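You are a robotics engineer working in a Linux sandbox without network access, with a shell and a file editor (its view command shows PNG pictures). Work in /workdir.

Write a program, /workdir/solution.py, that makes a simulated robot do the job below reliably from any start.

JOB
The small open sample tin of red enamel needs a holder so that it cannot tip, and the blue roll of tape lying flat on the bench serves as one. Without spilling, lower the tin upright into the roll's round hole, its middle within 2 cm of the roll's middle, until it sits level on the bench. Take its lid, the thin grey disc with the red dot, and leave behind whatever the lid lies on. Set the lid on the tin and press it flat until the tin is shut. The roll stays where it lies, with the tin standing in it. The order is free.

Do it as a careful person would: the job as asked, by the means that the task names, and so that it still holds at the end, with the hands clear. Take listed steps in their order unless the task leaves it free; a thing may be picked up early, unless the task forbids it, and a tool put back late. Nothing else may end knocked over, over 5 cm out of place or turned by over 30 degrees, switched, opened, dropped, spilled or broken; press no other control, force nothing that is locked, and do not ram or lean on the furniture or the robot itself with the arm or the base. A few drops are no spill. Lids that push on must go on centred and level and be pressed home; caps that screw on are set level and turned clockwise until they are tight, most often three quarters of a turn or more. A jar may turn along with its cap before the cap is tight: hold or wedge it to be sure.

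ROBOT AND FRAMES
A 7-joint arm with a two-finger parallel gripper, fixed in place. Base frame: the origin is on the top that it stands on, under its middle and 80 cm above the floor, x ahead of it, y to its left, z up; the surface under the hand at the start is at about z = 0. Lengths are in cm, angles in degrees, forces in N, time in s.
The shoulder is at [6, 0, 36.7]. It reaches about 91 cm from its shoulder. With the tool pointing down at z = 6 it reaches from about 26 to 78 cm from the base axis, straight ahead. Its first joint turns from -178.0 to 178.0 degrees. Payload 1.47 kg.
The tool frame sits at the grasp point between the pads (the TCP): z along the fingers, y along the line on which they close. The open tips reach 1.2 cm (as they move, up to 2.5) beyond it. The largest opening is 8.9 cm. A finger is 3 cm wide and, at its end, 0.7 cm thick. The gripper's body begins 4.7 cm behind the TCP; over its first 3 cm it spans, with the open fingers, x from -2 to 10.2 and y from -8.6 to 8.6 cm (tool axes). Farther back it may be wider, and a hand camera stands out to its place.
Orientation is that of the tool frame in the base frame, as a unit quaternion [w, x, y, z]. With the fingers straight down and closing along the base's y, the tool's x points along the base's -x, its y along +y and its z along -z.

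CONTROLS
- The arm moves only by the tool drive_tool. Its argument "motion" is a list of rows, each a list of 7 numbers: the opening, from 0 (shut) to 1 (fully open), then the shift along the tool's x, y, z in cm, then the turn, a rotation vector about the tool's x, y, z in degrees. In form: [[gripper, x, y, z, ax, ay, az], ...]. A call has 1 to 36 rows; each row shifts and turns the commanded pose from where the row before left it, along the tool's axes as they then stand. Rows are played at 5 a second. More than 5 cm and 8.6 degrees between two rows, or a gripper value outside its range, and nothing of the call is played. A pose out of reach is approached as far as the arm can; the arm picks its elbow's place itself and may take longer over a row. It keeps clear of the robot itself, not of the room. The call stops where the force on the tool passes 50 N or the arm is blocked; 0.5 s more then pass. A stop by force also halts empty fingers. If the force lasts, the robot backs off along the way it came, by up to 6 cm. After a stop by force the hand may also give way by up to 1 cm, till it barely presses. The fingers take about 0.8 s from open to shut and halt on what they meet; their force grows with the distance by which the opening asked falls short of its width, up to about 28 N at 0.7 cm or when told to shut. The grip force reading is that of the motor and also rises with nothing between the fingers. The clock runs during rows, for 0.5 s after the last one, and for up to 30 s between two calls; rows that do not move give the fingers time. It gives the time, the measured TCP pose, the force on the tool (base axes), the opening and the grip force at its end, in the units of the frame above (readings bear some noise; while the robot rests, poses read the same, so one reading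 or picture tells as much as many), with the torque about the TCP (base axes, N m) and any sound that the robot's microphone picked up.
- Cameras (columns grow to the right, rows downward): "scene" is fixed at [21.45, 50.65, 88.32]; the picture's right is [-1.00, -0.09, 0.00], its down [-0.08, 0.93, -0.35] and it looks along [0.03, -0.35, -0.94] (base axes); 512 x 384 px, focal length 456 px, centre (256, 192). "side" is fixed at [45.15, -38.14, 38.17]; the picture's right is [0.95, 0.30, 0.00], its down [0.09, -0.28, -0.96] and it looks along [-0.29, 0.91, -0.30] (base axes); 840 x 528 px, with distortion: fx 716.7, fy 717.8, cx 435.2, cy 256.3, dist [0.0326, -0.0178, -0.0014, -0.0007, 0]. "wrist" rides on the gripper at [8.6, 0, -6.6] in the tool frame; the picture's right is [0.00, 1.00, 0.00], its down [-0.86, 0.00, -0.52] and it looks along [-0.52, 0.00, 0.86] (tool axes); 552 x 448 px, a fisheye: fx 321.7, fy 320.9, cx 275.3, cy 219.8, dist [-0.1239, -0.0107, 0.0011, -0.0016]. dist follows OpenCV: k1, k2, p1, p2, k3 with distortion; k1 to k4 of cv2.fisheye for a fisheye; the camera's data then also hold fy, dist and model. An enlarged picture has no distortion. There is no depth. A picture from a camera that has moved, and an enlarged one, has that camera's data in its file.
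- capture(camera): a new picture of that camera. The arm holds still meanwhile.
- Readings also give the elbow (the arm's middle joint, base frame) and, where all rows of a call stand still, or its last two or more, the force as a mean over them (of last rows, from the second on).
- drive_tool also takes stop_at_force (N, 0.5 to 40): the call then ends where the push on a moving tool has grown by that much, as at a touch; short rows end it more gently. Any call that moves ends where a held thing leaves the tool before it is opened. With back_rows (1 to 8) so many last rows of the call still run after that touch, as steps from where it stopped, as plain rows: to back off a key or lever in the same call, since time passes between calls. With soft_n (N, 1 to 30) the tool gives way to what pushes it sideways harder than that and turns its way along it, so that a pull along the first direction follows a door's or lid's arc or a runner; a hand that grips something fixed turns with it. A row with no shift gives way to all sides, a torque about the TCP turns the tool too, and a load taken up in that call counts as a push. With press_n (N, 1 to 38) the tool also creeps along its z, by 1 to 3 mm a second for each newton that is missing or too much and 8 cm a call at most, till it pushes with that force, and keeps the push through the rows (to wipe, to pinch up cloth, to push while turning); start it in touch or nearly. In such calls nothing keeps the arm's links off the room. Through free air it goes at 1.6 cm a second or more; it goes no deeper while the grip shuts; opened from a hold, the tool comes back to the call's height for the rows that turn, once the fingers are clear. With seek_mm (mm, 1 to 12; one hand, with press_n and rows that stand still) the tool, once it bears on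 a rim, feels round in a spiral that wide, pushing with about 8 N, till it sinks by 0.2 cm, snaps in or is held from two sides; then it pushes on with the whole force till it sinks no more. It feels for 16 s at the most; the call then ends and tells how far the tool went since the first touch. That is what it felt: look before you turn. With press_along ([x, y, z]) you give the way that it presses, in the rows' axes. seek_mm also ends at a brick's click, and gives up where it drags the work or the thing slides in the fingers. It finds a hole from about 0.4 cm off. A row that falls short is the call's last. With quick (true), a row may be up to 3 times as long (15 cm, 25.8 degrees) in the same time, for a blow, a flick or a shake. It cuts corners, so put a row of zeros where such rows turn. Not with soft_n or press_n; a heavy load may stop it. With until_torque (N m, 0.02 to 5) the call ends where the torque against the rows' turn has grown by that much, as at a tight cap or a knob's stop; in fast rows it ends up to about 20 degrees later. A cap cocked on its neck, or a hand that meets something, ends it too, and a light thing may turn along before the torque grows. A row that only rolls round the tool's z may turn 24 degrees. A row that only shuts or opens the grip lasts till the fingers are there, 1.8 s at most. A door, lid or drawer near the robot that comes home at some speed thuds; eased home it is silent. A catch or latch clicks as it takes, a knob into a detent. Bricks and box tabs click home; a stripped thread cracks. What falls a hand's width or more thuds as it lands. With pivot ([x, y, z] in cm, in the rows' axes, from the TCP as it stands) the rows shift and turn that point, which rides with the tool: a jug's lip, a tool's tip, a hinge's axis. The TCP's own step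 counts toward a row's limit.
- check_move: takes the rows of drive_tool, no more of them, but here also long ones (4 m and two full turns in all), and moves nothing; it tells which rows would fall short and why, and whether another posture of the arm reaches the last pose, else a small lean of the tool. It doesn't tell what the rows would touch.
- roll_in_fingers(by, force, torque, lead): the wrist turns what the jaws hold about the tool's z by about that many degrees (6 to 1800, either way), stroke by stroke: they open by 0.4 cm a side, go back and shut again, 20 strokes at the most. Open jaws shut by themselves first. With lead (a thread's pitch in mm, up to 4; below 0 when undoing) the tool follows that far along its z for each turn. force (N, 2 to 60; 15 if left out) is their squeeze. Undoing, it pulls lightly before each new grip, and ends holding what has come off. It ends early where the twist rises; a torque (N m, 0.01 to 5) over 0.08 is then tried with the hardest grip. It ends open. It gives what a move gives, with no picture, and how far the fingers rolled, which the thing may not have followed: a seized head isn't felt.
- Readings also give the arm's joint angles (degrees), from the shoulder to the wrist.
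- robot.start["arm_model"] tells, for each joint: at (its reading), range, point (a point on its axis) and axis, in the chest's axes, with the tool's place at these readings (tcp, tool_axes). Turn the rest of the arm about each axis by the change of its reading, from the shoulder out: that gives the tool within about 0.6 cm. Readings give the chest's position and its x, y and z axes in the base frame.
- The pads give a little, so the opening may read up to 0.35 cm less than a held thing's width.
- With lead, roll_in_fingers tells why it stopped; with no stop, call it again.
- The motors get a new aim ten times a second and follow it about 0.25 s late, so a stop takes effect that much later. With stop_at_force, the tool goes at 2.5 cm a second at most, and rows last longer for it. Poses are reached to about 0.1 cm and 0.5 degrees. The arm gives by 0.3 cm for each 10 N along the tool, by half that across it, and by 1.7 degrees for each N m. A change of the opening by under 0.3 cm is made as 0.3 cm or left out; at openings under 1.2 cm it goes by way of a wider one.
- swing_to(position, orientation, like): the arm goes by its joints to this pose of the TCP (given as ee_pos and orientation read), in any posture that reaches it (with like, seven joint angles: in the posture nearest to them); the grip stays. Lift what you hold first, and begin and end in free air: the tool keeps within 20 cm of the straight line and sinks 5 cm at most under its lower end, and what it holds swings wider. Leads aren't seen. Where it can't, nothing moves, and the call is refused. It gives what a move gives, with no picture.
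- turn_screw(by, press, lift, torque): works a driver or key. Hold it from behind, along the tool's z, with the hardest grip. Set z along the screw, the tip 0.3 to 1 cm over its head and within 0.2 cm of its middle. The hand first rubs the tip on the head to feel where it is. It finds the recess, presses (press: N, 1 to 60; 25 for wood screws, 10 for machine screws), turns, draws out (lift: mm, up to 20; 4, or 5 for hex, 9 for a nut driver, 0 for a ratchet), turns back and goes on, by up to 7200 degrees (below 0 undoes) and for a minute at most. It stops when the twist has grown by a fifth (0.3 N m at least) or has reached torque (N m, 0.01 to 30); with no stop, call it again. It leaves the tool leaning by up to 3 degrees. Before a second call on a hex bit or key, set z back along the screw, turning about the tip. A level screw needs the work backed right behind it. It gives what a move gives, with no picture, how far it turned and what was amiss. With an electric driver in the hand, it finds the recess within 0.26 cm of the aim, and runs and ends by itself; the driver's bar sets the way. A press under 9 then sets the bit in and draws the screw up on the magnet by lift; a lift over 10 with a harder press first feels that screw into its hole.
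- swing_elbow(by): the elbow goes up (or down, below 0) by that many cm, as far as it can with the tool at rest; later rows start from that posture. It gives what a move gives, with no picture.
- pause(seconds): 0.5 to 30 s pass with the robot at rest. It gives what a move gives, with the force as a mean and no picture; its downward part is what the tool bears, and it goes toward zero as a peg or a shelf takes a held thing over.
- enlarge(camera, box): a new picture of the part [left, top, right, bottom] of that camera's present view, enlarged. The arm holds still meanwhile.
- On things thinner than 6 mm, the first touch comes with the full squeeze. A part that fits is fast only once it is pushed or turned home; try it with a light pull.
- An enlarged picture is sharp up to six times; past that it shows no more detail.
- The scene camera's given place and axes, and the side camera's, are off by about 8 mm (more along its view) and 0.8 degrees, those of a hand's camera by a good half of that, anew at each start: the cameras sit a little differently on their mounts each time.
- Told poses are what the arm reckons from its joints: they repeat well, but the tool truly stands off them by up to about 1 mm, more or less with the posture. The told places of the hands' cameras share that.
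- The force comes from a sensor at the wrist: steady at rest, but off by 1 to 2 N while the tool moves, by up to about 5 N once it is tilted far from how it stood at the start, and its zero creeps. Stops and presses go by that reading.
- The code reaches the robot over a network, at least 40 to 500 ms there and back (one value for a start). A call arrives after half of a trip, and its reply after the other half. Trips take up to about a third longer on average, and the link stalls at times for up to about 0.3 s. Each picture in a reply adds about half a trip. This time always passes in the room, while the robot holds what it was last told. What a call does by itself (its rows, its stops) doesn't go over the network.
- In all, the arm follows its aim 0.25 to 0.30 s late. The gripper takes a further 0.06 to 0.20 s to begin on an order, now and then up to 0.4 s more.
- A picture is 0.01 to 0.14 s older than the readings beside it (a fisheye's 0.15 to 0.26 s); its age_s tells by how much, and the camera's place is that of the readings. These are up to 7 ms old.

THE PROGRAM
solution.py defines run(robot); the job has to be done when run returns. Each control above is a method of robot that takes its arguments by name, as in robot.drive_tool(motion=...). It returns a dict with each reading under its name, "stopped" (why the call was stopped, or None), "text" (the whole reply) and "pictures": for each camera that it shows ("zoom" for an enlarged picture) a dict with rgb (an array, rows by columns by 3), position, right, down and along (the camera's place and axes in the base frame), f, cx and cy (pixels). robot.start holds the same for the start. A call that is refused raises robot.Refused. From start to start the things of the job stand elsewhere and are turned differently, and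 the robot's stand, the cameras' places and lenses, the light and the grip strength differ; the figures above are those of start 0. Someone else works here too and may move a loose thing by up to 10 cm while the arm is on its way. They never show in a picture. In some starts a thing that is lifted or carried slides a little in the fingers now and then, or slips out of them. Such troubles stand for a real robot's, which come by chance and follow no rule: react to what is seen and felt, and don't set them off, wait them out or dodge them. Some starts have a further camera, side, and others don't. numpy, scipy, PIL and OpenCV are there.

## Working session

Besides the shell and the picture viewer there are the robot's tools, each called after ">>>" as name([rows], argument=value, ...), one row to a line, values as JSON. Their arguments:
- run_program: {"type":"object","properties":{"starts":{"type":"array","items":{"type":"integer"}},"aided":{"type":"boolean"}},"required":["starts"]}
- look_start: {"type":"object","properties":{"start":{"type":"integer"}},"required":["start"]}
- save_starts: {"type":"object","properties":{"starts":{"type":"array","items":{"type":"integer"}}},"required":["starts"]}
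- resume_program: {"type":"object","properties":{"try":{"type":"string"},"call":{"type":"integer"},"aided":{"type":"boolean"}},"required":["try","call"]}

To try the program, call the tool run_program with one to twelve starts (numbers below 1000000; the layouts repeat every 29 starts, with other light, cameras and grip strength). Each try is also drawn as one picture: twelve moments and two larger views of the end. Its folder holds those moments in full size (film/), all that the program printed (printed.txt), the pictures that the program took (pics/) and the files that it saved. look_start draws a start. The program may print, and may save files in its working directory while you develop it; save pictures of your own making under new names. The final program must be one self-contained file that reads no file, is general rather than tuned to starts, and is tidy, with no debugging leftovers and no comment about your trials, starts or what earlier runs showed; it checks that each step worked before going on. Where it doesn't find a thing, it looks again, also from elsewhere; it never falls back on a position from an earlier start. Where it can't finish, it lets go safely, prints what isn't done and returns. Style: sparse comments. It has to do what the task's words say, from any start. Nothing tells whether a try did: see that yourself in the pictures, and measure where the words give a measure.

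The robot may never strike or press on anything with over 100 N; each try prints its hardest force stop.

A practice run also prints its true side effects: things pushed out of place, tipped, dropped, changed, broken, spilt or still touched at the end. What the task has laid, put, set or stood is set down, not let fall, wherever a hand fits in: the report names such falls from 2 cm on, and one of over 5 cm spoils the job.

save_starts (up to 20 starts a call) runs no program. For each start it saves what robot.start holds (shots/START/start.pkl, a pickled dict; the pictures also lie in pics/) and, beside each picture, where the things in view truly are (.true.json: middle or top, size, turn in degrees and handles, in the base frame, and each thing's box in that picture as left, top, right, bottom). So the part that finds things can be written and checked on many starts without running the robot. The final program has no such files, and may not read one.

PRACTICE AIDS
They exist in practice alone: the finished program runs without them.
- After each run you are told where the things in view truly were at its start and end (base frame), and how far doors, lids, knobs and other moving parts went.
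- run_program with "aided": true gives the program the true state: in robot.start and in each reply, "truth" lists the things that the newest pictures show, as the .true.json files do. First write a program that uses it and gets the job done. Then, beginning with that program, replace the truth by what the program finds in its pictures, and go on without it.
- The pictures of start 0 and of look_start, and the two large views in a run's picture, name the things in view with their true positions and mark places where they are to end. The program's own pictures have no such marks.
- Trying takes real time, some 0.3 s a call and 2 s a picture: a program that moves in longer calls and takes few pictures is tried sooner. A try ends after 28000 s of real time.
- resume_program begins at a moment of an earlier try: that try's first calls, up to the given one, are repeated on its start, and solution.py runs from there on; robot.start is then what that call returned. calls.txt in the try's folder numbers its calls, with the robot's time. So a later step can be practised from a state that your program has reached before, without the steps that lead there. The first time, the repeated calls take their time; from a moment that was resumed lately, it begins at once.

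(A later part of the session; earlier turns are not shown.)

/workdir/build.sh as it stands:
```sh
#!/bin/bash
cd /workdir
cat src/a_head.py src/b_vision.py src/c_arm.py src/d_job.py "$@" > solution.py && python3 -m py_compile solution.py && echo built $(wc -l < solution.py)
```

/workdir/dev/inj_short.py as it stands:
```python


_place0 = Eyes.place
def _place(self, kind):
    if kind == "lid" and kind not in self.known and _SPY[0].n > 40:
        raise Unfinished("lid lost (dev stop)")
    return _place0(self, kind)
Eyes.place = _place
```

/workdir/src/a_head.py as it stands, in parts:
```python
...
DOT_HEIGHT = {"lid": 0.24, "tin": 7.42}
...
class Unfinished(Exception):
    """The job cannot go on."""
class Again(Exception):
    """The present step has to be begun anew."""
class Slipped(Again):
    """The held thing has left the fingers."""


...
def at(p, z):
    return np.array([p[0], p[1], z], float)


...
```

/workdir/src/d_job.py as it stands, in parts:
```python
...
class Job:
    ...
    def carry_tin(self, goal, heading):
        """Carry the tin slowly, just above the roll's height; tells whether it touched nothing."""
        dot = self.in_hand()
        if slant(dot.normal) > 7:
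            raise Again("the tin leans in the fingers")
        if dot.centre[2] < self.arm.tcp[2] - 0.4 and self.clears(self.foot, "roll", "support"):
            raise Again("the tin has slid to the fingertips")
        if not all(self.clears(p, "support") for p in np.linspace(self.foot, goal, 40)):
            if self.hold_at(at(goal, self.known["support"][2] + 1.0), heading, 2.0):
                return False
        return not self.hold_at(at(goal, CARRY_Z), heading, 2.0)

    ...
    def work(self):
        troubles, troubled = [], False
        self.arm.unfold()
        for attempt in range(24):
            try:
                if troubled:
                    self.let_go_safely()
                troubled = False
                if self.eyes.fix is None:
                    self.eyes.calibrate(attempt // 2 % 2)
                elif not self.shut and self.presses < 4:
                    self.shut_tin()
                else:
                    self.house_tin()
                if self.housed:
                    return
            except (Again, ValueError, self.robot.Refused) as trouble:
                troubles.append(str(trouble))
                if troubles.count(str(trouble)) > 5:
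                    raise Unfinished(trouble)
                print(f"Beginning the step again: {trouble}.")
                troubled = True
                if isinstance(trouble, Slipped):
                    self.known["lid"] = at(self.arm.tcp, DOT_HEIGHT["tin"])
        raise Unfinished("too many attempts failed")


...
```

```bash
cd /workdir; python3 - <<'E'
p='src/d_job.py'; s=open(p).read()
def rep(a,b):
    global s
    assert s.count(a)==1,(s.count(a),a)
    s=s.replace(a,b)
rep('raise Again("the tin has slid to the fingertips")','raise Slipped("the tin has slid to the fingertips")')
rep('for attempt in range(24):','for attempt in range(32):')
rep('''                troubles.append(str(trouble))
                if troubles.count(str(trouble)) > 5:
                    raise Unfinished(trouble)
                print(f"Beginning the step again: {trouble}.")
                troubled = True
                if isinstance(trouble, Slipped):
                    self.known["lid"] = at(self.arm.tcp, DOT_HEIGHT["tin"])
''','''                troubles.append(str(trouble))
                if isinstance(trouble, Slipped):
                    self.known["lid"] = at(self.arm.tcp, DOT_HEIGHT["tin"])
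                elif troubles.count(str(trouble)) > 5:
                    raise Unfinished(trouble)
                print(f"Beginning the step again: {trouble}.")
                troubled = True
''')
open(p,'w').write(s)
p='src/a_head.py'; s=open(p).read()
rep('"""The held thing has left the fingers."""','"""The held thing has left the fingers, or is about to."""')
open(p,'w').write(s)
E
./build.sh dev/z_debug.py dev/inj_short.py
```

```text
built 1023
```

>>> run_program(starts=[267,271,261,224,217,219,140,120,98,248,145,35], aided=true)

```text
start 267: the program ran to its end; ended at 153 s after 97 calls; force stops 0; side effects: none; picture: runs/026_start267/film.png
truly, at the start (base frame, cm): small enamel tin middle [69.1, 12.7, 3.6], turned 30.0 degrees; paint bench middle [28.3, -14.1, -40.0], turned 135.0 degrees; masking tape middle [31.6, 40.5, 1.3], turned 135.0 degrees; lid middle [22.6, 48.1, 6.4], turned 135.0 degrees; dial middle [22.6, 48.1, 4.8], turned to 0.0 degrees (shut 0.0, open 355.0); kitchen timer middle [22.6, 48.1, 1.7], turned 135.0 degrees
truly, at the end (base frame, cm): small enamel tin middle [31.6, 40.4, 3.6], turned 32.0 degrees; paint bench middle [28.3, -14.1, -40.0], turned 135.0 degrees; lid middle [31.6, 40.4, 7.3], turned 77.0 degrees; masking tape middle [31.6, 40.5, 1.3], turned 135.0 degrees; dial middle [22.6, 48.1, 4.8], turned to 0.0 degrees (shut 0.0, open 355.0); kitchen timer middle [22.6, 48.1, 1.7], turned 135.0 degrees; bare batten middle [-9.1, 47.4, 0.9], turned -137.0 degrees
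truly, parts that move: dial turns from 0 (shut) to 355 (open) degrees: 0 at the start, 0 to 0 on the way, 0 at the end
Done: the tin is shut and stands in the roll.

start 271: the program ran to its end; ended at 215 s after 147 calls; force stops 0; side effects: none; picture: runs/026_start271/film.png
truly, at the start (base frame, cm): small enamel tin middle [59.8, 10.3, 3.6], turned 77.0 degrees; paint bench middle [31.8, -17.7, -40.0], turned 135.0 degrees; lid middle [26.2, 44.5, 6.4], turned 135.0 degrees; dial middle [26.2, 44.5, 4.8], turned to 0.0 degrees (shut 0.0, open 355.0); kitchen timer middle [26.2, 44.5, 1.7], turned 135.0 degrees; bare batten middle [-5.9, 43.6, 0.9], turned -137.0 degrees; masking tape middle [41.8, 17.2, 1.3], turned 135.0 degrees
truly, at the end (base frame, cm): small enamel tin middle [41.7, 17.1, 3.6], turned 82.0 degrees; paint bench middle [31.8, -17.7, -40.0], turned 135.0 degrees; lid middle [41.7, 17.1, 7.3], turned 73.0 degrees; masking tape middle [41.8, 17.2, 1.3], turned 135.0 degrees; spray cup middle [38.0, -15.9, 6.0], turned 135.0 degrees; dial middle [26.2, 44.5, 4.8], turned to 0.0 degrees (shut 0.0, open 355.0); kitchen timer middle [26.2, 44.5, 1.7], turned 135.0 degrees
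truly, parts that move: dial turns from 0 (shut) to 355 (open) degrees: 0 at the start, 0 to 0 on the way, 0 at the end
   # 30 move<hold_at<aim_at_tin<seat_lid 50.8 stopped in row 14: the held thing left the tool; the commanded pose is {'heard': 'thud'}
Beginning the step again: the lid slipped out of the fingers.
   # 51 move<rise<hold_at<aim_at_tin<seat_lid 80.0 stopped in row 6: the held thing left the tool; the commanded pose is  {}
Beginning the step again: the lid slipped out of the fingers.
   # 76 move<hold_at<aim_at_tin<seat_lid 119.2 stopped in row 7: the held thing left the tool; the commanded pose is  {}
Beginning the step again: the lid slipped out of the fingers.
Done: the tin is shut and stands in the roll.

start 261: the program ran to its end; ended at 165 s after 87 calls; force stops 0; side effects: none; picture: runs/026_start261/film.png
truly, at the start (base frame, cm): small enamel tin middle [38.7, 17.7, 3.6], turned 118.0 degrees; paint bench middle [28.3, -14.1, -40.0], turned 135.0 degrees; lid middle [22.6, 48.1, 6.4], turned 135.0 degrees; dial middle [22.6, 48.1, 4.8], turned to 0.0 degrees (shut 0.0, open 355.0); kitchen timer middle [22.6, 48.1, 1.7], turned 135.0 degrees; masking tape middle [42.6, 35.8, 1.3], turned 135.0 degrees
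truly, at the end (base frame, cm): small enamel tin middle [42.5, 35.8, 3.6], turned 116.0 degrees; paint bench middle [28.3, -14.1, -40.0], turned 135.0 degrees; lid middle [42.5, 35.8, 7.3], turned 84.0 degrees; masking tape middle [42.6, 35.8, 1.3], turned 135.0 degrees; dial middle [22.6, 48.1, 4.8], turned to 0.0 degrees (shut 0.0, open 355.0); kitchen timer middle [22.6, 48.1, 1.7], turned 135.0 degrees
truly, parts that move: dial turns from 0 (shut) to 355 (open) degrees: 0 at the start, 0 to 0 on the way, 0 at the end
Done: the tin is shut and stands in the roll.

start 224: the program ran to its end; ended at 157 s after 95 calls; force stops 0; side effects: none; picture: runs/026_start224/film.png
truly, at the start (base frame, cm): small enamel tin middle [29.3, 28.5, 3.6], turned 90.0 degrees; paint bench middle [28.3, -14.1, -40.0], turned 135.0 degrees; bare batten middle [-10.7, 45.8, 0.9], turned -137.0 degrees; pencilled batten middle [-16.4, 52.9, 0.9], turned -133.0 degrees; lid middle [22.6, 48.1, 6.4], turned 135.0 degrees; dial middle [22.6, 48.1, 4.8], turned to 0.0 degrees (shut 0.0, open 355.0); kitchen timer middle [22.6, 48.1, 1.7], turned 135.0 degrees; paint brush middle [-23.5, 58.5, 0.8], turned -132.0 degrees
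truly, at the end (base frame, cm): small enamel tin middle [38.3, 43.5, 3.6], turned 92.0 degrees; paint bench middle [28.3, -14.1, -40.0], turned 135.0 degrees; lid middle [38.3, 43.5, 7.3], turned 109.0 degrees; masking tape middle [38.3, 43.4, 1.3], turned 135.0 degrees; dial middle [22.6, 48.1, 4.8], turned to 0.0 degrees (shut 0.0, open 355.0); kitchen timer middle [22.6, 48.1, 1.7], turned 135.0 degrees
truly, parts that move: dial turns from 0 (shut) to 355 (open) degrees: 0 at the start, 0 to 0 on the way, 0 at the end
Done: the tin is shut and stands in the roll.

start 217: the program ran to its end; ended at 178 s after 117 calls; force stops 0; side effects: none; picture: runs/026_start217/film.png
truly, at the start (base frame, cm): small enamel tin middle [56.1, 24.7, 3.6], turned 75.0 degrees; paint bench middle [31.8, -17.7, -40.0], turned 135.0 degrees; masking tape middle [30.3, 23.0, 1.3], turned 135.0 degrees; lid middle [26.2, 44.5, 6.4], turned 135.0 degrees; dial middle [26.2, 44.5, 4.8], turned to 0.0 degrees (shut 0.0, open 355.0); kitchen timer middle [26.2, 44.5, 1.7], turned 135.0 degrees; spray cup middle [38.0, -15.9, 6.0], turned 135.0 degrees
truly, at the end (base frame, cm): small enamel tin middle [30.4, 22.9, 3.6], turned 74.0 degrees; paint bench middle [31.8, -17.7, -40.0], turned 135.0 degrees; lid middle [30.4, 22.9, 7.4], turned 100.0 degrees; masking tape middle [30.3, 23.0, 1.3], turned 135.0 degrees; dial middle [26.2, 44.5, 4.8], turned to 0.0 degrees (shut 0.0, open 355.0); kitchen timer middle [26.2, 44.5, 1.7], turned 135.0 degrees; spray cup middle [38.0, -15.9, 6.0], turned 135.0 degrees
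truly, parts that move: dial turns from 0 (shut) to 355 (open) degrees: 0 at the start, 0 to 0 on the way, 0 at the end
Beginning the step again: the tin has slid to the fingertips.
Done: the tin is shut and stands in the roll.

start 219: the program ran to its end; ended at 164 s after 91 calls; force stops 0; side effects: none; picture: runs/026_start219/film.png
truly, at the start (base frame, cm): small enamel tin middle [36.6, -32.9, 3.6], turned 142.0 degrees; paint bench middle [35.0, 15.0, -40.0], turned 0.0 degrees
truly, at the end (base frame, cm): small enamel tin middle [73.9, -14.5, 3.6], turned 142.0 degrees; paint bench middle [35.0, 15.0, -40.0], turned 0.0 degrees; lid middle [73.9, -14.5, 7.4], turned -29.0 degrees; masking tape middle [73.9, -14.5, 1.3], turned 0.0 degrees; dial middle [83.0, -25.0, 4.8], turned to 0.0 degrees (shut 0.0, open 355.0); kitchen timer middle [83.0, -25.0, 1.7], turned 0.0 degrees
truly, parts that move: dial turns from 0 (shut) to 355 (open) degrees: 0 at the start, 0 to 0 on the way, 0 at the end
Done: the tin is shut and stands in the roll.

start 140: the program ran to its end; ended at 162 s after 99 calls; force stops 0; side effects: none; picture: runs/026_start140/film.png
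truly, at the start (base frame, cm): small enamel tin middle [57.1, -18.6, 3.6], turned -69.0 degrees; paint bench middle [35.0, 15.0, -40.0], turned 0.0 degrees
truly, at the end (base frame, cm): small enamel tin middle [77.0, -13.2, 3.6], turned -60.0 degrees; paint bench middle [35.0, 15.0, -40.0], turned 0.0 degrees; lid middle [77.0, -13.2, 7.4], turned 7.0 degrees; masking tape middle [77.0, -13.1, 1.3], turned 0.0 degrees; dial middle [83.0, -25.0, 4.8], turned to 0.0 degrees (shut 0.0, open 355.0); kitchen timer middle [83.0, -25.0, 1.7], turned 0.0 degrees; bare batten middle [105.0, 3.6, 0.9], turned 88.0 degrees
truly, parts that move: dial turns from 0 (shut) to 355 (open) degrees: 0 at the start, 0 to 0 on the way, 0 at the end
Done: the tin is shut and stands in the roll.

start 120: the program ran to its end; ended at 126 s after 90 calls; force stops 0; side effects: none; picture: runs/026_start120/film.png
truly, at the start (base frame, cm): small enamel tin middle [42.6, 25.3, 3.6], turned -96.0 degrees; paint bench middle [28.3, -14.1, -40.0], turned 135.0 degrees; masking tape middle [25.9, 32.3, 1.3], turned 135.0 degrees; lid middle [22.6, 48.1, 6.4], turned 135.0 degrees; dial middle [22.6, 48.1, 4.8], turned to 0.0 degrees (shut 0.0, open 355.0); kitchen timer middle [22.6, 48.1, 1.7], turned 135.0 degrees
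truly, at the end (base frame, cm): small enamel tin middle [25.9, 32.2, 3.6], turned -100.0 degrees; paint bench middle [28.3, -14.1, -40.0], turned 135.0 degrees; lid middle [25.9, 32.2, 7.3], turned 94.0 degrees; masking tape middle [25.9, 32.3, 1.3], turned 135.0 degrees; dial middle [22.6, 48.1, 4.8], turned to 0.0 degrees (shut 0.0, open 355.0); kitchen timer middle [22.6, 48.1, 1.7], turned 135.0 degrees; bare batten middle [-10.2, 46.4, 0.9], turned -137.0 degrees; spray cup middle [34.5, -12.3, 6.0], turned 135.0 degrees
truly, parts that move: dial turns from 0 (shut) to 355 (open) degrees: 0 at the start, 0 to 0 on the way, 0 at the end
Done: the tin is shut and stands in the roll.

start 98: the program ran to its end; ended at 154 s after 95 calls; force stops 0; side effects: none; picture: runs/026_start98/film.png
truly, at the start (base frame, cm): small enamel tin middle [51.7, 19.6, 3.6], turned 61.0 degrees; paint bench middle [28.3, -14.1, -40.0], turned 135.0 degrees; spray cup middle [34.5, -12.3, 6.0], turned 135.0 degrees; water bottle cap middle [47.6, -22.2, 0.6], turned 135.0 degrees; masking tape middle [38.1, 33.2, 1.3], turned 135.0 degrees
truly, at the end (base frame, cm): small enamel tin middle [38.0, 33.1, 3.6], turned 59.0 degrees; paint bench middle [28.3, -14.1, -40.0], turned 135.0 degrees; lid middle [38.0, 33.1, 7.3], turned 86.0 degrees; masking tape middle [38.1, 33.2, 1.3], turned 135.0 degrees; dial middle [22.6, 48.1, 4.8], turned to 0.0 degrees (shut 0.0, open 355.0); kitchen timer middle [22.6, 48.1, 1.7], turned 135.0 degrees; spray cup middle [34.5, -12.3, 6.0], turned 135.0 degrees
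truly, parts that move: dial turns from 0 (shut) to 355 (open) degrees: 0 at the start, 0 to 0 on the way, 0 at the end
Done: the tin is shut and stands in the roll.

start 248: the program ran to its end; ended at 176 s after 90 calls; force stops 0; side effects: none; picture: runs/026_start248/film.png
truly, at the start (base frame, cm): small enamel tin middle [36.6, -32.9, 3.6], turned 142.0 degrees; paint bench middle [35.0, 15.0, -40.0], turned 0.0 degrees
truly, at the end (base frame, cm): small enamel tin middle [73.9, -14.4, 3.6], turned 146.0 degrees; paint bench middle [35.0, 15.0, -40.0], turned 0.0 degrees; lid middle [73.9, -14.5, 7.4], turned -29.0 degrees; masking tape middle [73.9, -14.5, 1.3], turned 0.0 degrees; dial middle [83.0, -25.0, 4.8], turned to 0.0 degrees (shut 0.0, open 355.0); kitchen timer middle [83.0, -25.0, 1.7], turned 0.0 degrees; bare batten middle [105.0, -0.3, 0.9], turned 88.0 degrees
truly, parts that move: dial turns from 0 (shut) to 355 (open) degrees: 0 at the start, 0 to 0 on the way, 0 at the end
Done: the tin is shut and stands in the roll.

start 145: the program ran to its end; ended at 136 s after 91 calls; force stops 0; side effects: none; picture: runs/026_start145/film.png
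truly, at the start (base frame, cm): small enamel tin middle [38.7, 17.7, 3.6], turned 118.0 degrees; paint bench middle [28.3, -14.1, -40.0], turned 135.0 degrees; lid middle [22.6, 48.1, 6.4], turned 135.0 degrees; dial middle [22.6, 48.1, 4.8], turned to 0.0 degrees (shut 0.0, open 355.0); kitchen timer middle [22.6, 48.1, 1.7], turned 135.0 degrees; masking tape middle [42.6, 35.8, 1.3], turned 135.0 degrees
truly, at the end (base frame, cm): small enamel tin middle [42.5, 35.8, 3.6], turned 115.0 degrees; paint bench middle [28.3, -14.1, -40.0], turned 135.0 degrees; lid middle [42.5, 35.8, 7.3], turned 88.0 degrees; masking tape middle [42.6, 35.8, 1.3], turned 135.0 degrees; dial middle [22.6, 48.1, 4.8], turned to 0.0 degrees (shut 0.0, open 355.0); kitchen timer middle [22.6, 48.1, 1.7], turned 135.0 degrees
truly, parts that move: dial turns from 0 (shut) to 355 (open) degrees: 0 at the start, 0 to 0 on the way, 0 at the end
Done: the tin is shut and stands in the roll.

start 35: the program ran to its end; ended at 167 s after 94 calls; force stops 0; side effects: none; picture: runs/026_start35/film.png
truly, at the start (base frame, cm): small enamel tin middle [69.1, 12.7, 3.6], turned 30.0 degrees; paint bench middle [28.3, -14.1, -40.0], turned 135.0 degrees; lid middle [22.6, 48.1, 6.4], turned 135.0 degrees; masking tape middle [31.6, 40.5, 1.3], turned 135.0 degrees; dial middle [22.6, 48.1, 4.8], turned to 0.0 degrees (shut 0.0, open 355.0); kitchen timer middle [22.6, 48.1, 1.7], turned 135.0 degrees
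truly, at the end (base frame, cm): small enamel tin middle [31.6, 40.5, 3.6], turned 35.0 degrees; paint bench middle [28.3, -14.1, -40.0], turned 135.0 degrees; lid middle [31.6, 40.5, 7.3], turned 75.0 degrees; masking tape middle [31.6, 40.5, 1.3], turned 135.0 degrees; dial middle [22.6, 48.1, 4.8], turned to 0.0 degrees (shut 0.0, open 355.0); kitchen timer middle [22.6, 48.1, 1.7], turned 135.0 degrees; bare batten middle [-9.1, 47.4, 0.9], turned -137.0 degrees
truly, parts that move: dial turns from 0 (shut) to 355 (open) degrees: 0 at the start, 0 to 0 on the way, 0 at the end
Done: the tin is shut and stands in the roll.
```

```bash
cd /workdir; ./build.sh; cp -r src old/src_v9; cp solution.py old/solution_v9_clean.py; md5sum solution.py; grep -cE "truth|open\(|pickle|INJECT|_SPY" solution.py; tail -50 solution.py
```

```text
built 957
5b01c3bced3c606a06ac49bc066b47a0  solution.py
0
            self.take_tin(dot)
            self.lower_tin()

    # ---- the whole

    def work(self):
        troubles, troubled = [], False
        self.arm.unfold()
        for attempt in range(32):
            try:
                if troubled:
                    self.let_go_safely()
                troubled = False
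                if self.eyes.fix is None:
                    self.eyes.calibrate(attempt // 2 % 2)
                elif not self.shut and self.presses < 4:
                    self.shut_tin()
                else:
                    self.house_tin()
                if self.housed:
                    return
            except (Again, ValueError, self.robot.Refused) as trouble:
                troubles.append(str(trouble))
                if isinstance(trouble, Slipped):
                    self.known["lid"] = at(self.arm.tcp, DOT_HEIGHT["tin"])
                elif troubles.count(str(trouble)) > 5:
                    raise Unfinished(trouble)
                print(f"Beginning the step again: {trouble}.")
                troubled = True
        raise Unfinished("too many attempts failed")


def run(robot):
    job = Job(robot)
    try:
        job.work()
    except (Unfinished, Again, robot.Refused) as trouble:
        print(f"Giving up: {trouble}.")
        for _ in range(3):
            try:
                job.let_go_safely()
                break
            except (Again, robot.Refused):
                job.arm.resync()
    if not job.shut:
        print("Not done: the lid was not heard to snap shut.")
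    if not job.housed:
        print("Not done: the tin was not seen standing in the roll.")
    if job.shut and job.housed:
        print("Done: the tin is shut and stands in the roll.")
```

>>> run_program(starts=[273,274,275,276,277,278,279,280,281,282,283,284])

```text
start 273: the program ran to its end; ended at 290 s after 172 calls; force stops 0; side effects: none; picture: runs/027_start273/film.png
truly, at the start (base frame, cm): small enamel tin middle [72.4, 14.3, 3.6], turned 136.0 degrees; paint bench middle [28.3, -14.1, -40.0], turned 135.0 degrees; lid middle [22.6, 48.1, 6.4], turned 135.0 degrees; dial middle [22.6, 48.1, 4.8], turned to 0.0 degrees (shut 0.0, open 355.0); kitchen timer middle [22.6, 48.1, 1.7], turned 135.0 degrees; masking tape middle [32.6, 24.1, 1.3], turned 135.0 degrees
truly, at the end (base frame, cm): small enamel tin middle [32.5, 24.0, 3.6], turned 132.0 degrees; paint bench middle [28.3, -14.1, -40.0], turned 135.0 degrees; lid middle [32.5, 24.0, 7.4], turned 66.0 degrees; masking tape middle [32.6, 24.1, 1.3], turned 135.0 degrees; dial middle [22.6, 48.1, 4.8], turned to 0.0 degrees (shut 0.0, open 355.0); kitchen timer middle [22.6, 48.1, 1.7], turned 135.0 degrees; spray cup middle [34.5, -12.3, 6.0], turned 135.0 degrees
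truly, parts that move: dial turns from 0 (shut) to 355 (open) degrees: 0 at the start, 0 to 0 on the way, 0 at the end
Beginning the step again: the lid slipped out of the fingers.
Beginning the step again: the lid slipped out of the fingers.
Beginning the step again: the tin slipped out of the fingers.
Done: the tin is shut and stands in the roll.

start 274: the program ran to its end; ended at 150 s after 96 calls; force stops 0; side effects: none; picture: runs/027_start274/film.png
truly, at the start (base frame, cm): small enamel tin middle [50.6, 27.4, 3.6], turned 60.0 degrees; paint bench middle [28.3, -14.1, -40.0], turned 135.0 degrees; masking tape middle [38.7, 22.1, 1.3], turned 135.0 degrees; spray cup middle [34.5, -12.3, 6.0], turned 135.0 degrees; lid middle [22.6, 48.1, 6.4], turned 135.0 degrees
truly, at the end (base frame, cm): small enamel tin middle [38.8, 22.0, 3.6], turned 58.0 degrees; paint bench middle [28.3, -14.1, -40.0], turned 135.0 degrees; lid middle [38.8, 22.0, 7.3], turned 85.0 degrees; masking tape middle [38.7, 22.0, 1.3], turned 135.0 degrees; dial middle [22.6, 48.1, 4.8], turned to 0.0 degrees (shut 0.0, open 355.0); spray cup middle [34.5, -12.3, 6.0], turned 135.0 degrees; kitchen timer middle [22.6, 48.1, 1.7], turned 135.0 degrees
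truly, parts that move: dial turns from 0 (shut) to 355 (open) degrees: 0 at the start, 0 to 0 on the way, 0 at the end
Done: the tin is shut and stands in the roll.

start 275: the program ran to its end; ended at 158 s after 95 calls; force stops 0; side effects: none; picture: runs/027_start275/film.png
truly, at the start (base frame, cm): small enamel tin middle [56.1, 24.7, 3.6], turned 75.0 degrees; paint bench middle [31.8, -17.7, -40.0], turned 135.0 degrees; lid middle [26.2, 44.5, 6.4], turned 135.0 degrees; dial middle [26.2, 44.5, 4.8], turned to 0.0 degrees (shut 0.0, open 355.0); kitchen timer middle [26.2, 44.5, 1.7], turned 135.0 degrees; masking tape middle [30.3, 23.0, 1.3], turned 135.0 degrees
truly, at the end (base frame, cm): small enamel tin middle [30.3, 23.0, 3.6], turned 79.0 degrees; paint bench middle [31.8, -17.7, -40.0], turned 135.0 degrees; lid middle [30.3, 23.0, 7.4], turned 99.0 degrees; masking tape middle [30.3, 23.0, 1.3], turned 135.0 degrees; dial middle [26.2, 44.5, 4.8], turned to 0.0 degrees (shut 0.0, open 355.0); kitchen timer middle [26.2, 44.5, 1.7], turned 135.0 degrees; spray cup middle [38.0, -15.9, 6.0], turned 135.0 degrees
truly, parts that move: dial turns from 0 (shut) to 355 (open) degrees: 0 at the start, 0 to 0 on the way, 0 at the end
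Done: the tin is shut and stands in the roll.

start 276: the program ran to its end; ended at 166 s after 96 calls; force stops 0; side effects: none; picture: runs/027_start276/film.png
truly, at the start (base frame, cm): small enamel tin middle [63.4, 19.9, 3.6], turned 41.0 degrees; paint bench middle [28.3, -14.1, -40.0], turned 135.0 degrees; masking tape middle [39.1, 24.3, 1.3], turned 135.0 degrees; lid middle [22.6, 48.1, 6.4], turned 135.0 degrees; spray cup middle [34.5, -12.3, 6.0], turned 135.0 degrees; dial middle [22.6, 48.1, 4.8], turned to 0.0 degrees (shut 0.0, open 355.0)
truly, at the end (base frame, cm): small enamel tin middle [39.1, 24.1, 3.6], turned 46.0 degrees; paint bench middle [28.3, -14.1, -40.0], turned 135.0 degrees; lid middle [39.1, 24.1, 7.3], turned 80.0 degrees; masking tape middle [39.1, 24.3, 1.3], turned 135.0 degrees; dial middle [22.6, 48.1, 4.8], turned to 0.0 degrees (shut 0.0, open 355.0); kitchen timer middle [22.6, 48.1, 1.7], turned 135.0 degrees; spray cup middle [34.5, -12.3, 6.0], turned 135.0 degrees
truly, parts that move: dial turns from 0 (shut) to 355 (open) degrees: 0 at the start, 0 to 0 on the way, 0 at the end
Done: the tin is shut and stands in the roll.

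start 277: the program ran to its end; ended at 186 s after 91 calls; force stops 0; side effects: none; picture: runs/027_start277/film.png
truly, at the start (base frame, cm): small enamel tin middle [36.6, -32.9, 3.6], turned 142.0 degrees; paint bench middle [35.0, 15.0, -40.0], turned 0.0 degrees
truly, at the end (base frame, cm): small enamel tin middle [73.9, -14.4, 3.6], turned 142.0 degrees; paint bench middle [35.0, 15.0, -40.0], turned 0.0 degrees; lid middle [73.9, -14.4, 7.4], turned -31.0 degrees; masking tape middle [73.9, -14.5, 1.3], turned 0.0 degrees; dial middle [83.0, -25.0, 4.8], turned to 0.0 degrees (shut 0.0, open 355.0); kitchen timer middle [83.0, -25.0, 1.7], turned 0.0 degrees; bare batten middle [105.0, -0.3, 0.9], turned 88.0 degrees
truly, parts that move: dial turns from 0 (shut) to 355 (open) degrees: 0 at the start, 0 to 0 on the way, 0 at the end
Done: the tin is shut and stands in the roll.

start 278: the program ran to its end; ended at 146 s after 98 calls; force stops 0; side effects: none; picture: runs/027_start278/film.png
truly, at the start (base frame, cm): small enamel tin middle [67.6, 18.8, 3.6], turned -153.0 degrees; paint bench middle [31.8, -17.7, -40.0], turned 135.0 degrees; masking tape middle [43.0, 19.9, 1.3], turned 135.0 degrees; spray cup middle [38.0, -15.9, 6.0], turned 135.0 degrees
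truly, at the end (base frame, cm): small enamel tin middle [43.0, 19.8, 3.6], turned -148.0 degrees; paint bench middle [31.8, -17.7, -40.0], turned 135.0 degrees; lid middle [43.0, 19.8, 7.3], turned 97.0 degrees; masking tape middle [43.0, 19.9, 1.3], turned 135.0 degrees; dial middle [26.2, 44.5, 4.8], turned to 0.0 degrees (shut 0.0, open 355.0); kitchen timer middle [26.2, 44.5, 1.7], turned 135.0 degrees; spray cup middle [38.0, -15.9, 6.0], turned 135.0 degrees
truly, parts that move: dial turns from 0 (shut) to 355 (open) degrees: 0 at the start, 0 to 0 on the way, 0 at the end
Done: the tin is shut and stands in the roll.

start 279: the program ran to its end; ended at 144 s after 95 calls; force stops 0; side effects: none; picture: runs/027_start279/film.png
truly, at the start (base frame, cm): small enamel tin middle [43.8, 21.0, 3.6], turned 141.0 degrees; paint bench middle [28.3, -14.1, -40.0], turned 135.0 degrees; lid middle [22.6, 48.1, 6.4], turned 135.0 degrees; dial middle [22.6, 48.1, 4.8], turned to 0.0 degrees (shut 0.0, open 355.0); kitchen timer middle [22.6, 48.1, 1.7], turned 135.0 degrees; masking tape middle [27.9, 39.3, 1.3], turned 135.0 degrees; bare batten middle [-12.3, 44.3, 0.9], turned -137.0 degrees
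truly, at the end (base frame, cm): small enamel tin middle [27.8, 39.2, 3.6], turned 173.0 degrees; paint bench middle [28.3, -14.1, -40.0], turned 135.0 degrees; lid middle [27.8, 39.2, 7.3], turned 125.0 degrees; masking tape middle [27.9, 39.3, 1.3], turned 135.0 degrees; dial middle [22.6, 48.1, 4.8], turned to 0.1 degrees (shut 0.0, open 355.0); kitchen timer middle [22.6, 48.1, 1.7], turned 135.0 degrees; bare batten middle [-12.3, 44.3, 0.9], turned -137.0 degrees
truly, parts that move: dial turns from 0 (shut) to 355 (open) degrees: 0 at the start, 0 to 0.1 on the way, 0.1 at the end
Done: the tin is shut and stands in the roll.

start 280: the program ran to its end; ended at 142 s after 93 calls; force stops 0; side effects: none; picture: runs/027_start280/film.png
truly, at the start (base frame, cm): small enamel tin middle [52.4, 1.2, 3.6], turned 61.0 degrees; paint bench middle [28.3, -28.3, -40.0], turned 135.0 degrees; spray cup middle [34.5, -26.5, 6.0], turned 135.0 degrees; masking tape middle [30.7, 12.9, 1.3], turned 135.0 degrees; water bottle cap middle [47.6, -36.3, 0.6], turned 135.0 degrees
truly, at the end (base frame, cm): small enamel tin middle [30.7, 12.8, 3.6], turned 62.0 degrees; paint bench middle [28.3, -28.3, -40.0], turned 135.0 degrees; lid middle [30.7, 12.8, 7.4], turned 81.0 degrees; masking tape middle [30.7, 12.9, 1.3], turned 135.0 degrees; dial middle [22.6, 33.9, 4.8], turned to 0.0 degrees (shut 0.0, open 355.0); kitchen timer middle [22.6, 33.9, 1.7], turned 135.0 degrees; spray cup middle [34.5, -26.5, 6.0], turned 135.0 degrees
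truly, parts that move: dial turns from 0 (shut) to 355 (open) degrees: 0 at the start, 0 to 0 on the way, 0 at the end
Done: the tin is shut and stands in the roll.

start 281: the program ran to its end; ended at 147 s after 101 calls; force stops 0; side effects: none; picture: runs/027_start281/film.png
truly, at the start (base frame, cm): small enamel tin middle [49.2, 1.2, 3.6], turned 160.0 degrees; paint bench middle [28.3, -21.2, -40.0], turned 135.0 degrees; spray cup middle [34.5, -19.4, 6.0], turned 135.0 degrees; water bottle cap middle [47.6, -29.3, 0.6], turned 135.0 degrees; paint can key middle [45.0, -42.8, 0.3], turned 174.0 degrees; dust sheet middle [19.4, -30.1, 0.0], its own corners [[91.6, -45.6, 0.0], [3.9, 42.1, 0.0], [-52.7, -14.5, 0.0], [35.0, -102.2, 0.0]], 100% lying open; stir stick middle [38.8, -47.8, 0.2], turned 125.0 degrees
truly, at the end (base frame, cm): small enamel tin middle [48.0, 18.7, 3.6], turned 162.0 degrees; paint bench middle [28.3, -21.2, -40.0], turned 135.0 degrees; lid middle [48.0, 18.7, 7.3], turned 70.0 degrees; masking tape middle [48.0, 18.7, 1.3], turned 135.0 degrees; dial middle [22.6, 41.0, 4.8], turned to 0.0 degrees (shut 0.0, open 355.0); kitchen timer middle [22.6, 41.0, 1.7], turned 135.0 degrees; spray cup middle [34.5, -19.4, 6.0], turned 135.0 degrees
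truly, parts that move: dial turns from 0 (shut) to 355 (open) degrees: 0 at the start, 0 to 0 on the way, 0 at the end
Done: the tin is shut and stands in the roll.

start 282: the program ran to its end; ended at 137 s after 91 calls; force stops 0; side effects: none; picture: runs/027_start282/film.png
truly, at the start (base frame, cm): small enamel tin middle [29.3, 28.5, 3.6], turned 90.0 degrees; paint bench middle [28.3, -14.1, -40.0], turned 135.0 degrees; masking tape middle [38.3, 43.4, 1.3], turned 135.0 degrees; lid middle [22.6, 48.1, 6.4], turned 135.0 degrees; dial middle [22.6, 48.1, 4.8], turned to 0.0 degrees (shut 0.0, open 355.0); kitchen timer middle [22.6, 48.1, 1.7], turned 135.0 degrees
truly, at the end (base frame, cm): small enamel tin middle [38.3, 43.6, 3.6], turned 92.0 degrees; paint bench middle [28.3, -14.1, -40.0], turned 135.0 degrees; lid middle [38.3, 43.6, 7.3], turned 112.0 degrees; masking tape middle [38.3, 43.4, 1.3], turned 135.0 degrees; dial middle [22.6, 48.1, 4.8], turned to 0.0 degrees (shut 0.0, open 355.0); kitchen timer middle [22.6, 48.1, 1.7], turned 135.0 degrees
truly, parts that move: dial turns from 0 (shut) to 355 (open) degrees: 0 at the start, 0 to 0 on the way, 0 at the end
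Done: the tin is shut and stands in the roll.

start 283: the program ran to its end; ended at 151 s after 98 calls; force stops 0; side effects: none; picture: runs/027_start283/film.png
truly, at the start (base frame, cm): small enamel tin middle [59.4, -28.1, 3.6], turned -20.0 degrees; paint bench middle [35.0, 15.0, -40.0], turned 0.0 degrees; spray cup middle [31.9, 9.3, 6.0], turned 0.0 degrees; water bottle cap middle [15.6, 7.0, 0.6], turned 0.0 degrees
truly, at the end (base frame, cm): small enamel tin middle [72.1, -15.7, 3.6], turned -21.0 degrees; paint bench middle [35.0, 15.0, -40.0], turned 0.0 degrees; lid middle [72.1, -15.7, 7.4], turned -11.0 degrees; masking tape middle [72.2, -15.8, 1.3], turned 0.0 degrees; dial middle [83.0, -25.0, 4.8], turned to 0.0 degrees (shut 0.0, open 355.0); kitchen timer middle [83.0, -25.0, 1.7], turned 0.0 degrees; bare batten middle [105.0, -0.9, 0.9], turned 88.0 degrees
truly, parts that move: dial turns from 0 (shut) to 355 (open) degrees: 0 at the start, 0 to 0 on the way, 0 at the end
Done: the tin is shut and stands in the roll.

start 284: the program ran to its end; ended at 137 s after 97 calls; force stops 0; side effects: none; picture: runs/027_start284/film.png
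truly, at the start (base frame, cm): small enamel tin middle [63.7, 15.3, 3.6], turned -146.0 degrees; paint bench middle [28.3, -14.1, -40.0], turned 135.0 degrees; lid middle [22.6, 48.1, 6.4], turned 135.0 degrees; dial middle [22.6, 48.1, 4.8], turned to 0.0 degrees (shut 0.0, open 355.0); kitchen timer middle [22.6, 48.1, 1.7], turned 135.0 degrees; masking tape middle [54.8, 24.1, 1.3], turned 135.0 degrees
truly, at the end (base frame, cm): small enamel tin middle [54.7, 24.1, 3.6], turned -145.0 degrees; paint bench middle [28.3, -14.1, -40.0], turned 135.0 degrees; lid middle [54.7, 24.1, 7.3], turned 80.0 degrees; masking tape middle [54.8, 24.1, 1.3], turned 135.0 degrees; spray cup middle [34.5, -12.3, 6.0], turned 135.0 degrees; dial middle [22.6, 48.1, 4.8], turned to 0.0 degrees (shut 0.0, open 355.0); kitchen timer middle [22.6, 48.1, 1.7], turned 135.0 degrees
truly, parts that move: dial turns from 0 (shut) to 355 (open) degrees: 0 at the start, 0 to 0 on the way, 0 at the end
Done: the tin is shut and stands in the roll.
```

>>> run_program(starts=[285,286,287,288,289,290,291,292,293])

```text
start 285: the program ran to its end; ended at 164 s after 95 calls; force stops 0; side effects: none; picture: runs/028_start285/film.png
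truly, at the start (base frame, cm): small enamel tin middle [57.1, -18.6, 3.6], turned -69.0 degrees; paint bench middle [35.0, 15.0, -40.0], turned 0.0 degrees; spray cup middle [31.9, 9.3, 6.0], turned 0.0 degrees; masking tape middle [77.0, -13.1, 1.3], turned 0.0 degrees; lid middle [83.0, -25.0, 6.4], turned 0.0 degrees; dial middle [83.0, -25.0, 4.8], turned to 0.0 degrees (shut 0.0, open 355.0); kitchen timer middle [83.0, -25.0, 1.7], turned 0.0 degrees
truly, at the end (base frame, cm): small enamel tin middle [77.1, -13.0, 3.6], turned -59.0 degrees; paint bench middle [35.0, 15.0, -40.0], turned 0.0 degrees; lid middle [77.1, -13.1, 7.4], turned 6.0 degrees; masking tape middle [77.0, -13.1, 1.3], turned 0.0 degrees; dial middle [83.0, -25.0, 4.8], turned to 0.0 degrees (shut 0.0, open 355.0); kitchen timer middle [83.0, -25.0, 1.7], turned 0.0 degrees; bare batten middle [105.0, 3.6, 0.9], turned 88.0 degrees
truly, parts that move: dial turns from 0 (shut) to 355 (open) degrees: 0 at the start, 0 to 0 on the way, 0 at the end
Done: the tin is shut and stands in the roll.

start 286: the program ran to its end; ended at 197 s after 114 calls; force stops 0; side effects: none; picture: runs/028_start286/film.png
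truly, at the start (base frame, cm): small enamel tin middle [55.9, 24.5, 3.6], turned -6.0 degrees; paint bench middle [31.8, -17.7, -40.0], turned 135.0 degrees; masking tape middle [34.2, 27.9, 1.3], turned 135.0 degrees; spray cup middle [38.0, -15.9, 6.0], turned 135.0 degrees; lid middle [26.2, 44.5, 6.4], turned 135.0 degrees; dial middle [26.2, 44.5, 4.8], turned to 0.0 degrees (shut 0.0, open 355.0)
truly, at the end (base frame, cm): small enamel tin middle [34.2, 27.7, 3.6], turned -4.0 degrees; paint bench middle [31.8, -17.7, -40.0], turned 135.0 degrees; lid middle [34.2, 27.7, 7.3], turned 97.0 degrees; masking tape middle [34.2, 27.9, 1.3], turned 135.0 degrees; dial middle [26.2, 44.5, 4.8], turned to 0.0 degrees (shut 0.0, open 355.0); kitchen timer middle [26.2, 44.5, 1.7], turned 135.0 degrees; spray cup middle [38.0, -15.9, 6.0], turned 135.0 degrees
truly, parts that move: dial turns from 0 (shut) to 355 (open) degrees: 0 at the start, 0 to 0 on the way, 0 at the end
Beginning the step again: the tin slipped out of the fingers.
Done: the tin is shut and stands in the roll.

start 287: the program ran to its end; ended at 227 s after 121 calls; force stops 0; side effects: none; picture: runs/028_start287/film.png
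truly, at the start (base frame, cm): small enamel tin middle [46.2, 3.3, 3.6], turned 104.0 degrees; paint bench middle [24.7, -17.7, -40.0], turned 135.0 degrees; spray cup middle [30.9, -15.9, 6.0], turned 135.0 degrees; water bottle cap middle [44.1, -25.7, 0.6], turned 135.0 degrees; masking tape middle [38.2, 21.4, 1.3], turned 135.0 degrees; paint can key middle [41.5, -39.3, 0.3], turned 174.0 degrees
truly, at the end (base frame, cm): small enamel tin middle [38.1, 21.3, 3.6], turned 102.0 degrees; paint bench middle [24.7, -17.7, -40.0], turned 135.0 degrees; lid middle [38.1, 21.3, 7.3], turned 65.0 degrees; masking tape middle [38.2, 21.3, 1.3], turned 135.0 degrees; dial middle [19.1, 44.5, 4.8], turned to 0.0 degrees (shut 0.0, open 355.0); kitchen timer middle [19.1, 44.5, 1.7], turned 135.0 degrees; spray cup middle [30.9, -15.9, 6.0], turned 135.0 degrees
truly, parts that move: dial turns from 0 (shut) to 355 (open) degrees: 0 at the start, 0 to 0 on the way, 0 at the end
Beginning the step again: the tin slipped out of the fingers.
Done: the tin is shut and stands in the roll.

start 288: the program ran to its end; ended at 140 s after 88 calls; force stops 0; side effects: none; picture: runs/028_start288/film.png
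truly, at the start (base frame, cm): small enamel tin middle [28.7, -35.1, 3.6], turned -65.0 degrees; paint bench middle [35.0, 15.0, -40.0], turned 0.0 degrees
truly, at the end (base frame, cm): small enamel tin middle [49.4, -26.1, 3.6], turned -64.0 degrees; paint bench middle [35.0, 15.0, -40.0], turned 0.0 degrees; lid middle [49.4, -26.1, 7.3], turned -37.0 degrees; masking tape middle [49.4, -26.1, 1.3], turned 0.0 degrees; spray cup middle [31.9, 9.3, 6.0], turned 0.0 degrees; dial middle [83.0, -25.0, 4.8], turned to 0.0 degrees (shut 0.0, open 355.0); kitchen timer middle [83.0, -25.0, 1.7], turned 0.0 degrees
truly, parts that move: dial turns from 0 (shut) to 355 (open) degrees: 0 at the start, 0 to 0 on the way, 0 at the end
Done: the tin is shut and stands in the roll.

start 289: the program ran to its end; ended at 134 s after 91 calls; force stops 0; side effects: none; picture: runs/028_start289/film.png
truly, at the start (base frame, cm): small enamel tin middle [44.3, 9.3, 3.6], turned 158.0 degrees; paint bench middle [24.7, -17.7, -40.0], turned 135.0 degrees; spray cup middle [30.9, -15.9, 6.0], turned 135.0 degrees; water bottle cap middle [44.1, -25.7, 0.6], turned 135.0 degrees; masking tape middle [34.0, 21.0, 1.3], turned 135.0 degrees; paint can key middle [41.5, -39.3, 0.3], turned 174.0 degrees
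truly, at the end (base frame, cm): small enamel tin middle [34.0, 21.0, 3.6], turned 156.0 degrees; paint bench middle [24.7, -17.7, -40.0], turned 135.0 degrees; lid middle [34.0, 21.0, 7.3], turned 68.0 degrees; masking tape middle [34.0, 21.0, 1.3], turned 135.0 degrees; dial middle [19.1, 44.5, 4.8], turned to 0.0 degrees (shut 0.0, open 355.0); kitchen timer middle [19.1, 44.5, 1.7], turned 135.0 degrees; spray cup middle [30.9, -15.9, 6.0], turned 135.0 degrees
truly, parts that move: dial turns from 0 (shut) to 355 (open) degrees: 0 at the start, 0 to 0 on the way, 0 at the end
Done: the tin is shut and stands in the roll.

start 290: the program ran to its end; ended at 135 s after 91 calls; force stops 0; side effects: none; picture: runs/028_start290/film.png
truly, at the start (base frame, cm): small enamel tin middle [38.7, 17.7, 3.6], turned 118.0 degrees; paint bench middle [28.3, -14.1, -40.0], turned 135.0 degrees; spray cup middle [34.5, -12.3, 6.0], turned 135.0 degrees; masking tape middle [42.6, 35.8, 1.3], turned 135.0 degrees
truly, at the end (base frame, cm): small enamel tin middle [42.5, 35.9, 3.6], turned 119.0 degrees; paint bench middle [28.3, -14.1, -40.0], turned 135.0 degrees; lid middle [42.5, 35.9, 7.3], turned 94.0 degrees; masking tape middle [42.6, 35.8, 1.3], turned 135.0 degrees; dial middle [22.6, 48.1, 4.8], turned to 0.0 degrees (shut 0.0, open 355.0); kitchen timer middle [22.6, 48.1, 1.7], turned 135.0 degrees
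truly, parts that move: dial turns from 0 (shut) to 355 (open) degrees: 0 at the start, 0 to 0 on the way, 0 at the end
Done: the tin is shut and stands in the roll.

start 291: the program ran to its end; ended at 169 s after 91 calls; force stops 0; side effects: none; picture: runs/028_start291/film.png
truly, at the start (base frame, cm): small enamel tin middle [31.8, 30.7, 3.6], turned 33.0 degrees; paint bench middle [28.3, -14.1, -40.0], turned 135.0 degrees; masking tape middle [50.7, 34.0, 1.3], turned 135.0 degrees; lid middle [22.6, 48.1, 6.4], turned 135.0 degrees; dial middle [22.6, 48.1, 4.8], turned to 0.0 degrees (shut 0.0, open 355.0); kitchen timer middle [22.6, 48.1, 1.7], turned 135.0 degrees
truly, at the end (base frame, cm): small enamel tin middle [50.5, 33.8, 3.6], turned 29.0 degrees; paint bench middle [28.3, -14.1, -40.0], turned 135.0 degrees; lid middle [50.5, 33.8, 7.3], turned 111.0 degrees; masking tape middle [50.6, 34.0, 1.3], turned 135.0 degrees; dial middle [22.6, 48.1, 4.8], turned to 0.0 degrees (shut 0.0, open 355.0); kitchen timer middle [22.6, 48.1, 1.7], turned 135.0 degrees
truly, parts that move: dial turns from 0 (shut) to 355 (open) degrees: 0 at the start, 0 to 0 on the way, 0 at the end
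Done: the tin is shut and stands in the roll.

start 292: the program ran to its end; ended at 164 s after 97 calls; force stops 0; side effects: none; picture: runs/028_start292/film.png
truly, at the start (base frame, cm): small enamel tin middle [67.7, 12.6, 3.6], turned 42.0 degrees; paint bench middle [28.3, -14.1, -40.0], turned 135.0 degrees; spray cup middle [34.5, -12.3, 6.0], turned 135.0 degrees; water bottle cap middle [47.6, -22.2, 0.6], turned 135.0 degrees; paint can key middle [45.0, -35.7, 0.3], turned 174.0 degrees; dust sheet middle [19.4, -23.0, 0.0], its own corners [[91.6, -38.5, 0.0], [3.9, 49.1, 0.0], [-52.7, -7.4, 0.0], [35.0, -95.1, 0.0]], 100% lying open
truly, at the end (base frame, cm): small enamel tin middle [37.2, 24.6, 3.6], turned 44.0 degrees; paint bench middle [28.3, -14.1, -40.0], turned 135.0 degrees; lid middle [37.2, 24.6, 7.3], turned 76.0 degrees; masking tape middle [37.2, 24.7, 1.3], turned 135.0 degrees; dial middle [22.6, 48.1, 4.8], turned to 0.0 degrees (shut 0.0, open 355.0); kitchen timer middle [22.6, 48.1, 1.7], turned 135.0 degrees; spray cup middle [34.5, -12.3, 6.0], turned 135.0 degrees
truly, parts that move: dial turns from 0 (shut) to 355 (open) degrees: 0 at the start, 0 to 0 on the way, 0 at the end
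Done: the tin is shut and stands in the roll.

start 293: the program ran to its end; ended at 191 s after 116 calls; force stops 0; side effects: none; picture: runs/028_start293/film.png
truly, at the start (base frame, cm): small enamel tin middle [62.9, 13.3, 3.6], turned -143.0 degrees; paint bench middle [28.3, -14.1, -40.0], turned 135.0 degrees; spray cup middle [34.5, -12.3, 6.0], turned 135.0 degrees; water bottle cap middle [47.6, -22.2, 0.6], turned 135.0 degrees; paint can key middle [45.0, -35.7, 0.3], turned 174.0 degrees; dust sheet middle [19.4, -23.0, 0.0], its own corners [[91.6, -38.5, 0.0], [3.9, 49.1, 0.0], [-52.7, -7.4, 0.0], [35.0, -95.1, 0.0]], 100% lying open; stir stick middle [38.8, -40.8, 0.2], turned 125.0 degrees; masking tape middle [43.5, 22.4, 1.3], turned 135.0 degrees
truly, at the end (base frame, cm): small enamel tin middle [43.5, 22.3, 3.6], turned -143.0 degrees; paint bench middle [28.3, -14.1, -40.0], turned 135.0 degrees; lid middle [43.5, 22.3, 7.3], turned 72.0 degrees; masking tape middle [43.5, 22.4, 1.3], turned 135.0 degrees; dial middle [22.6, 48.1, 4.8], turned to 0.0 degrees (shut 0.0, open 355.0); spray cup middle [34.5, -12.3, 6.0], turned 135.0 degrees; kitchen timer middle [22.6, 48.1, 1.7], turned 135.0 degrees
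truly, parts that move: dial turns from 0 (shut) to 355 (open) degrees: 0 at the start, 0 to 0 on the way, 0 at the end
Beginning the step again: the tin slipped out of the fingers.
Done: the tin is shut and stands in the roll.
```

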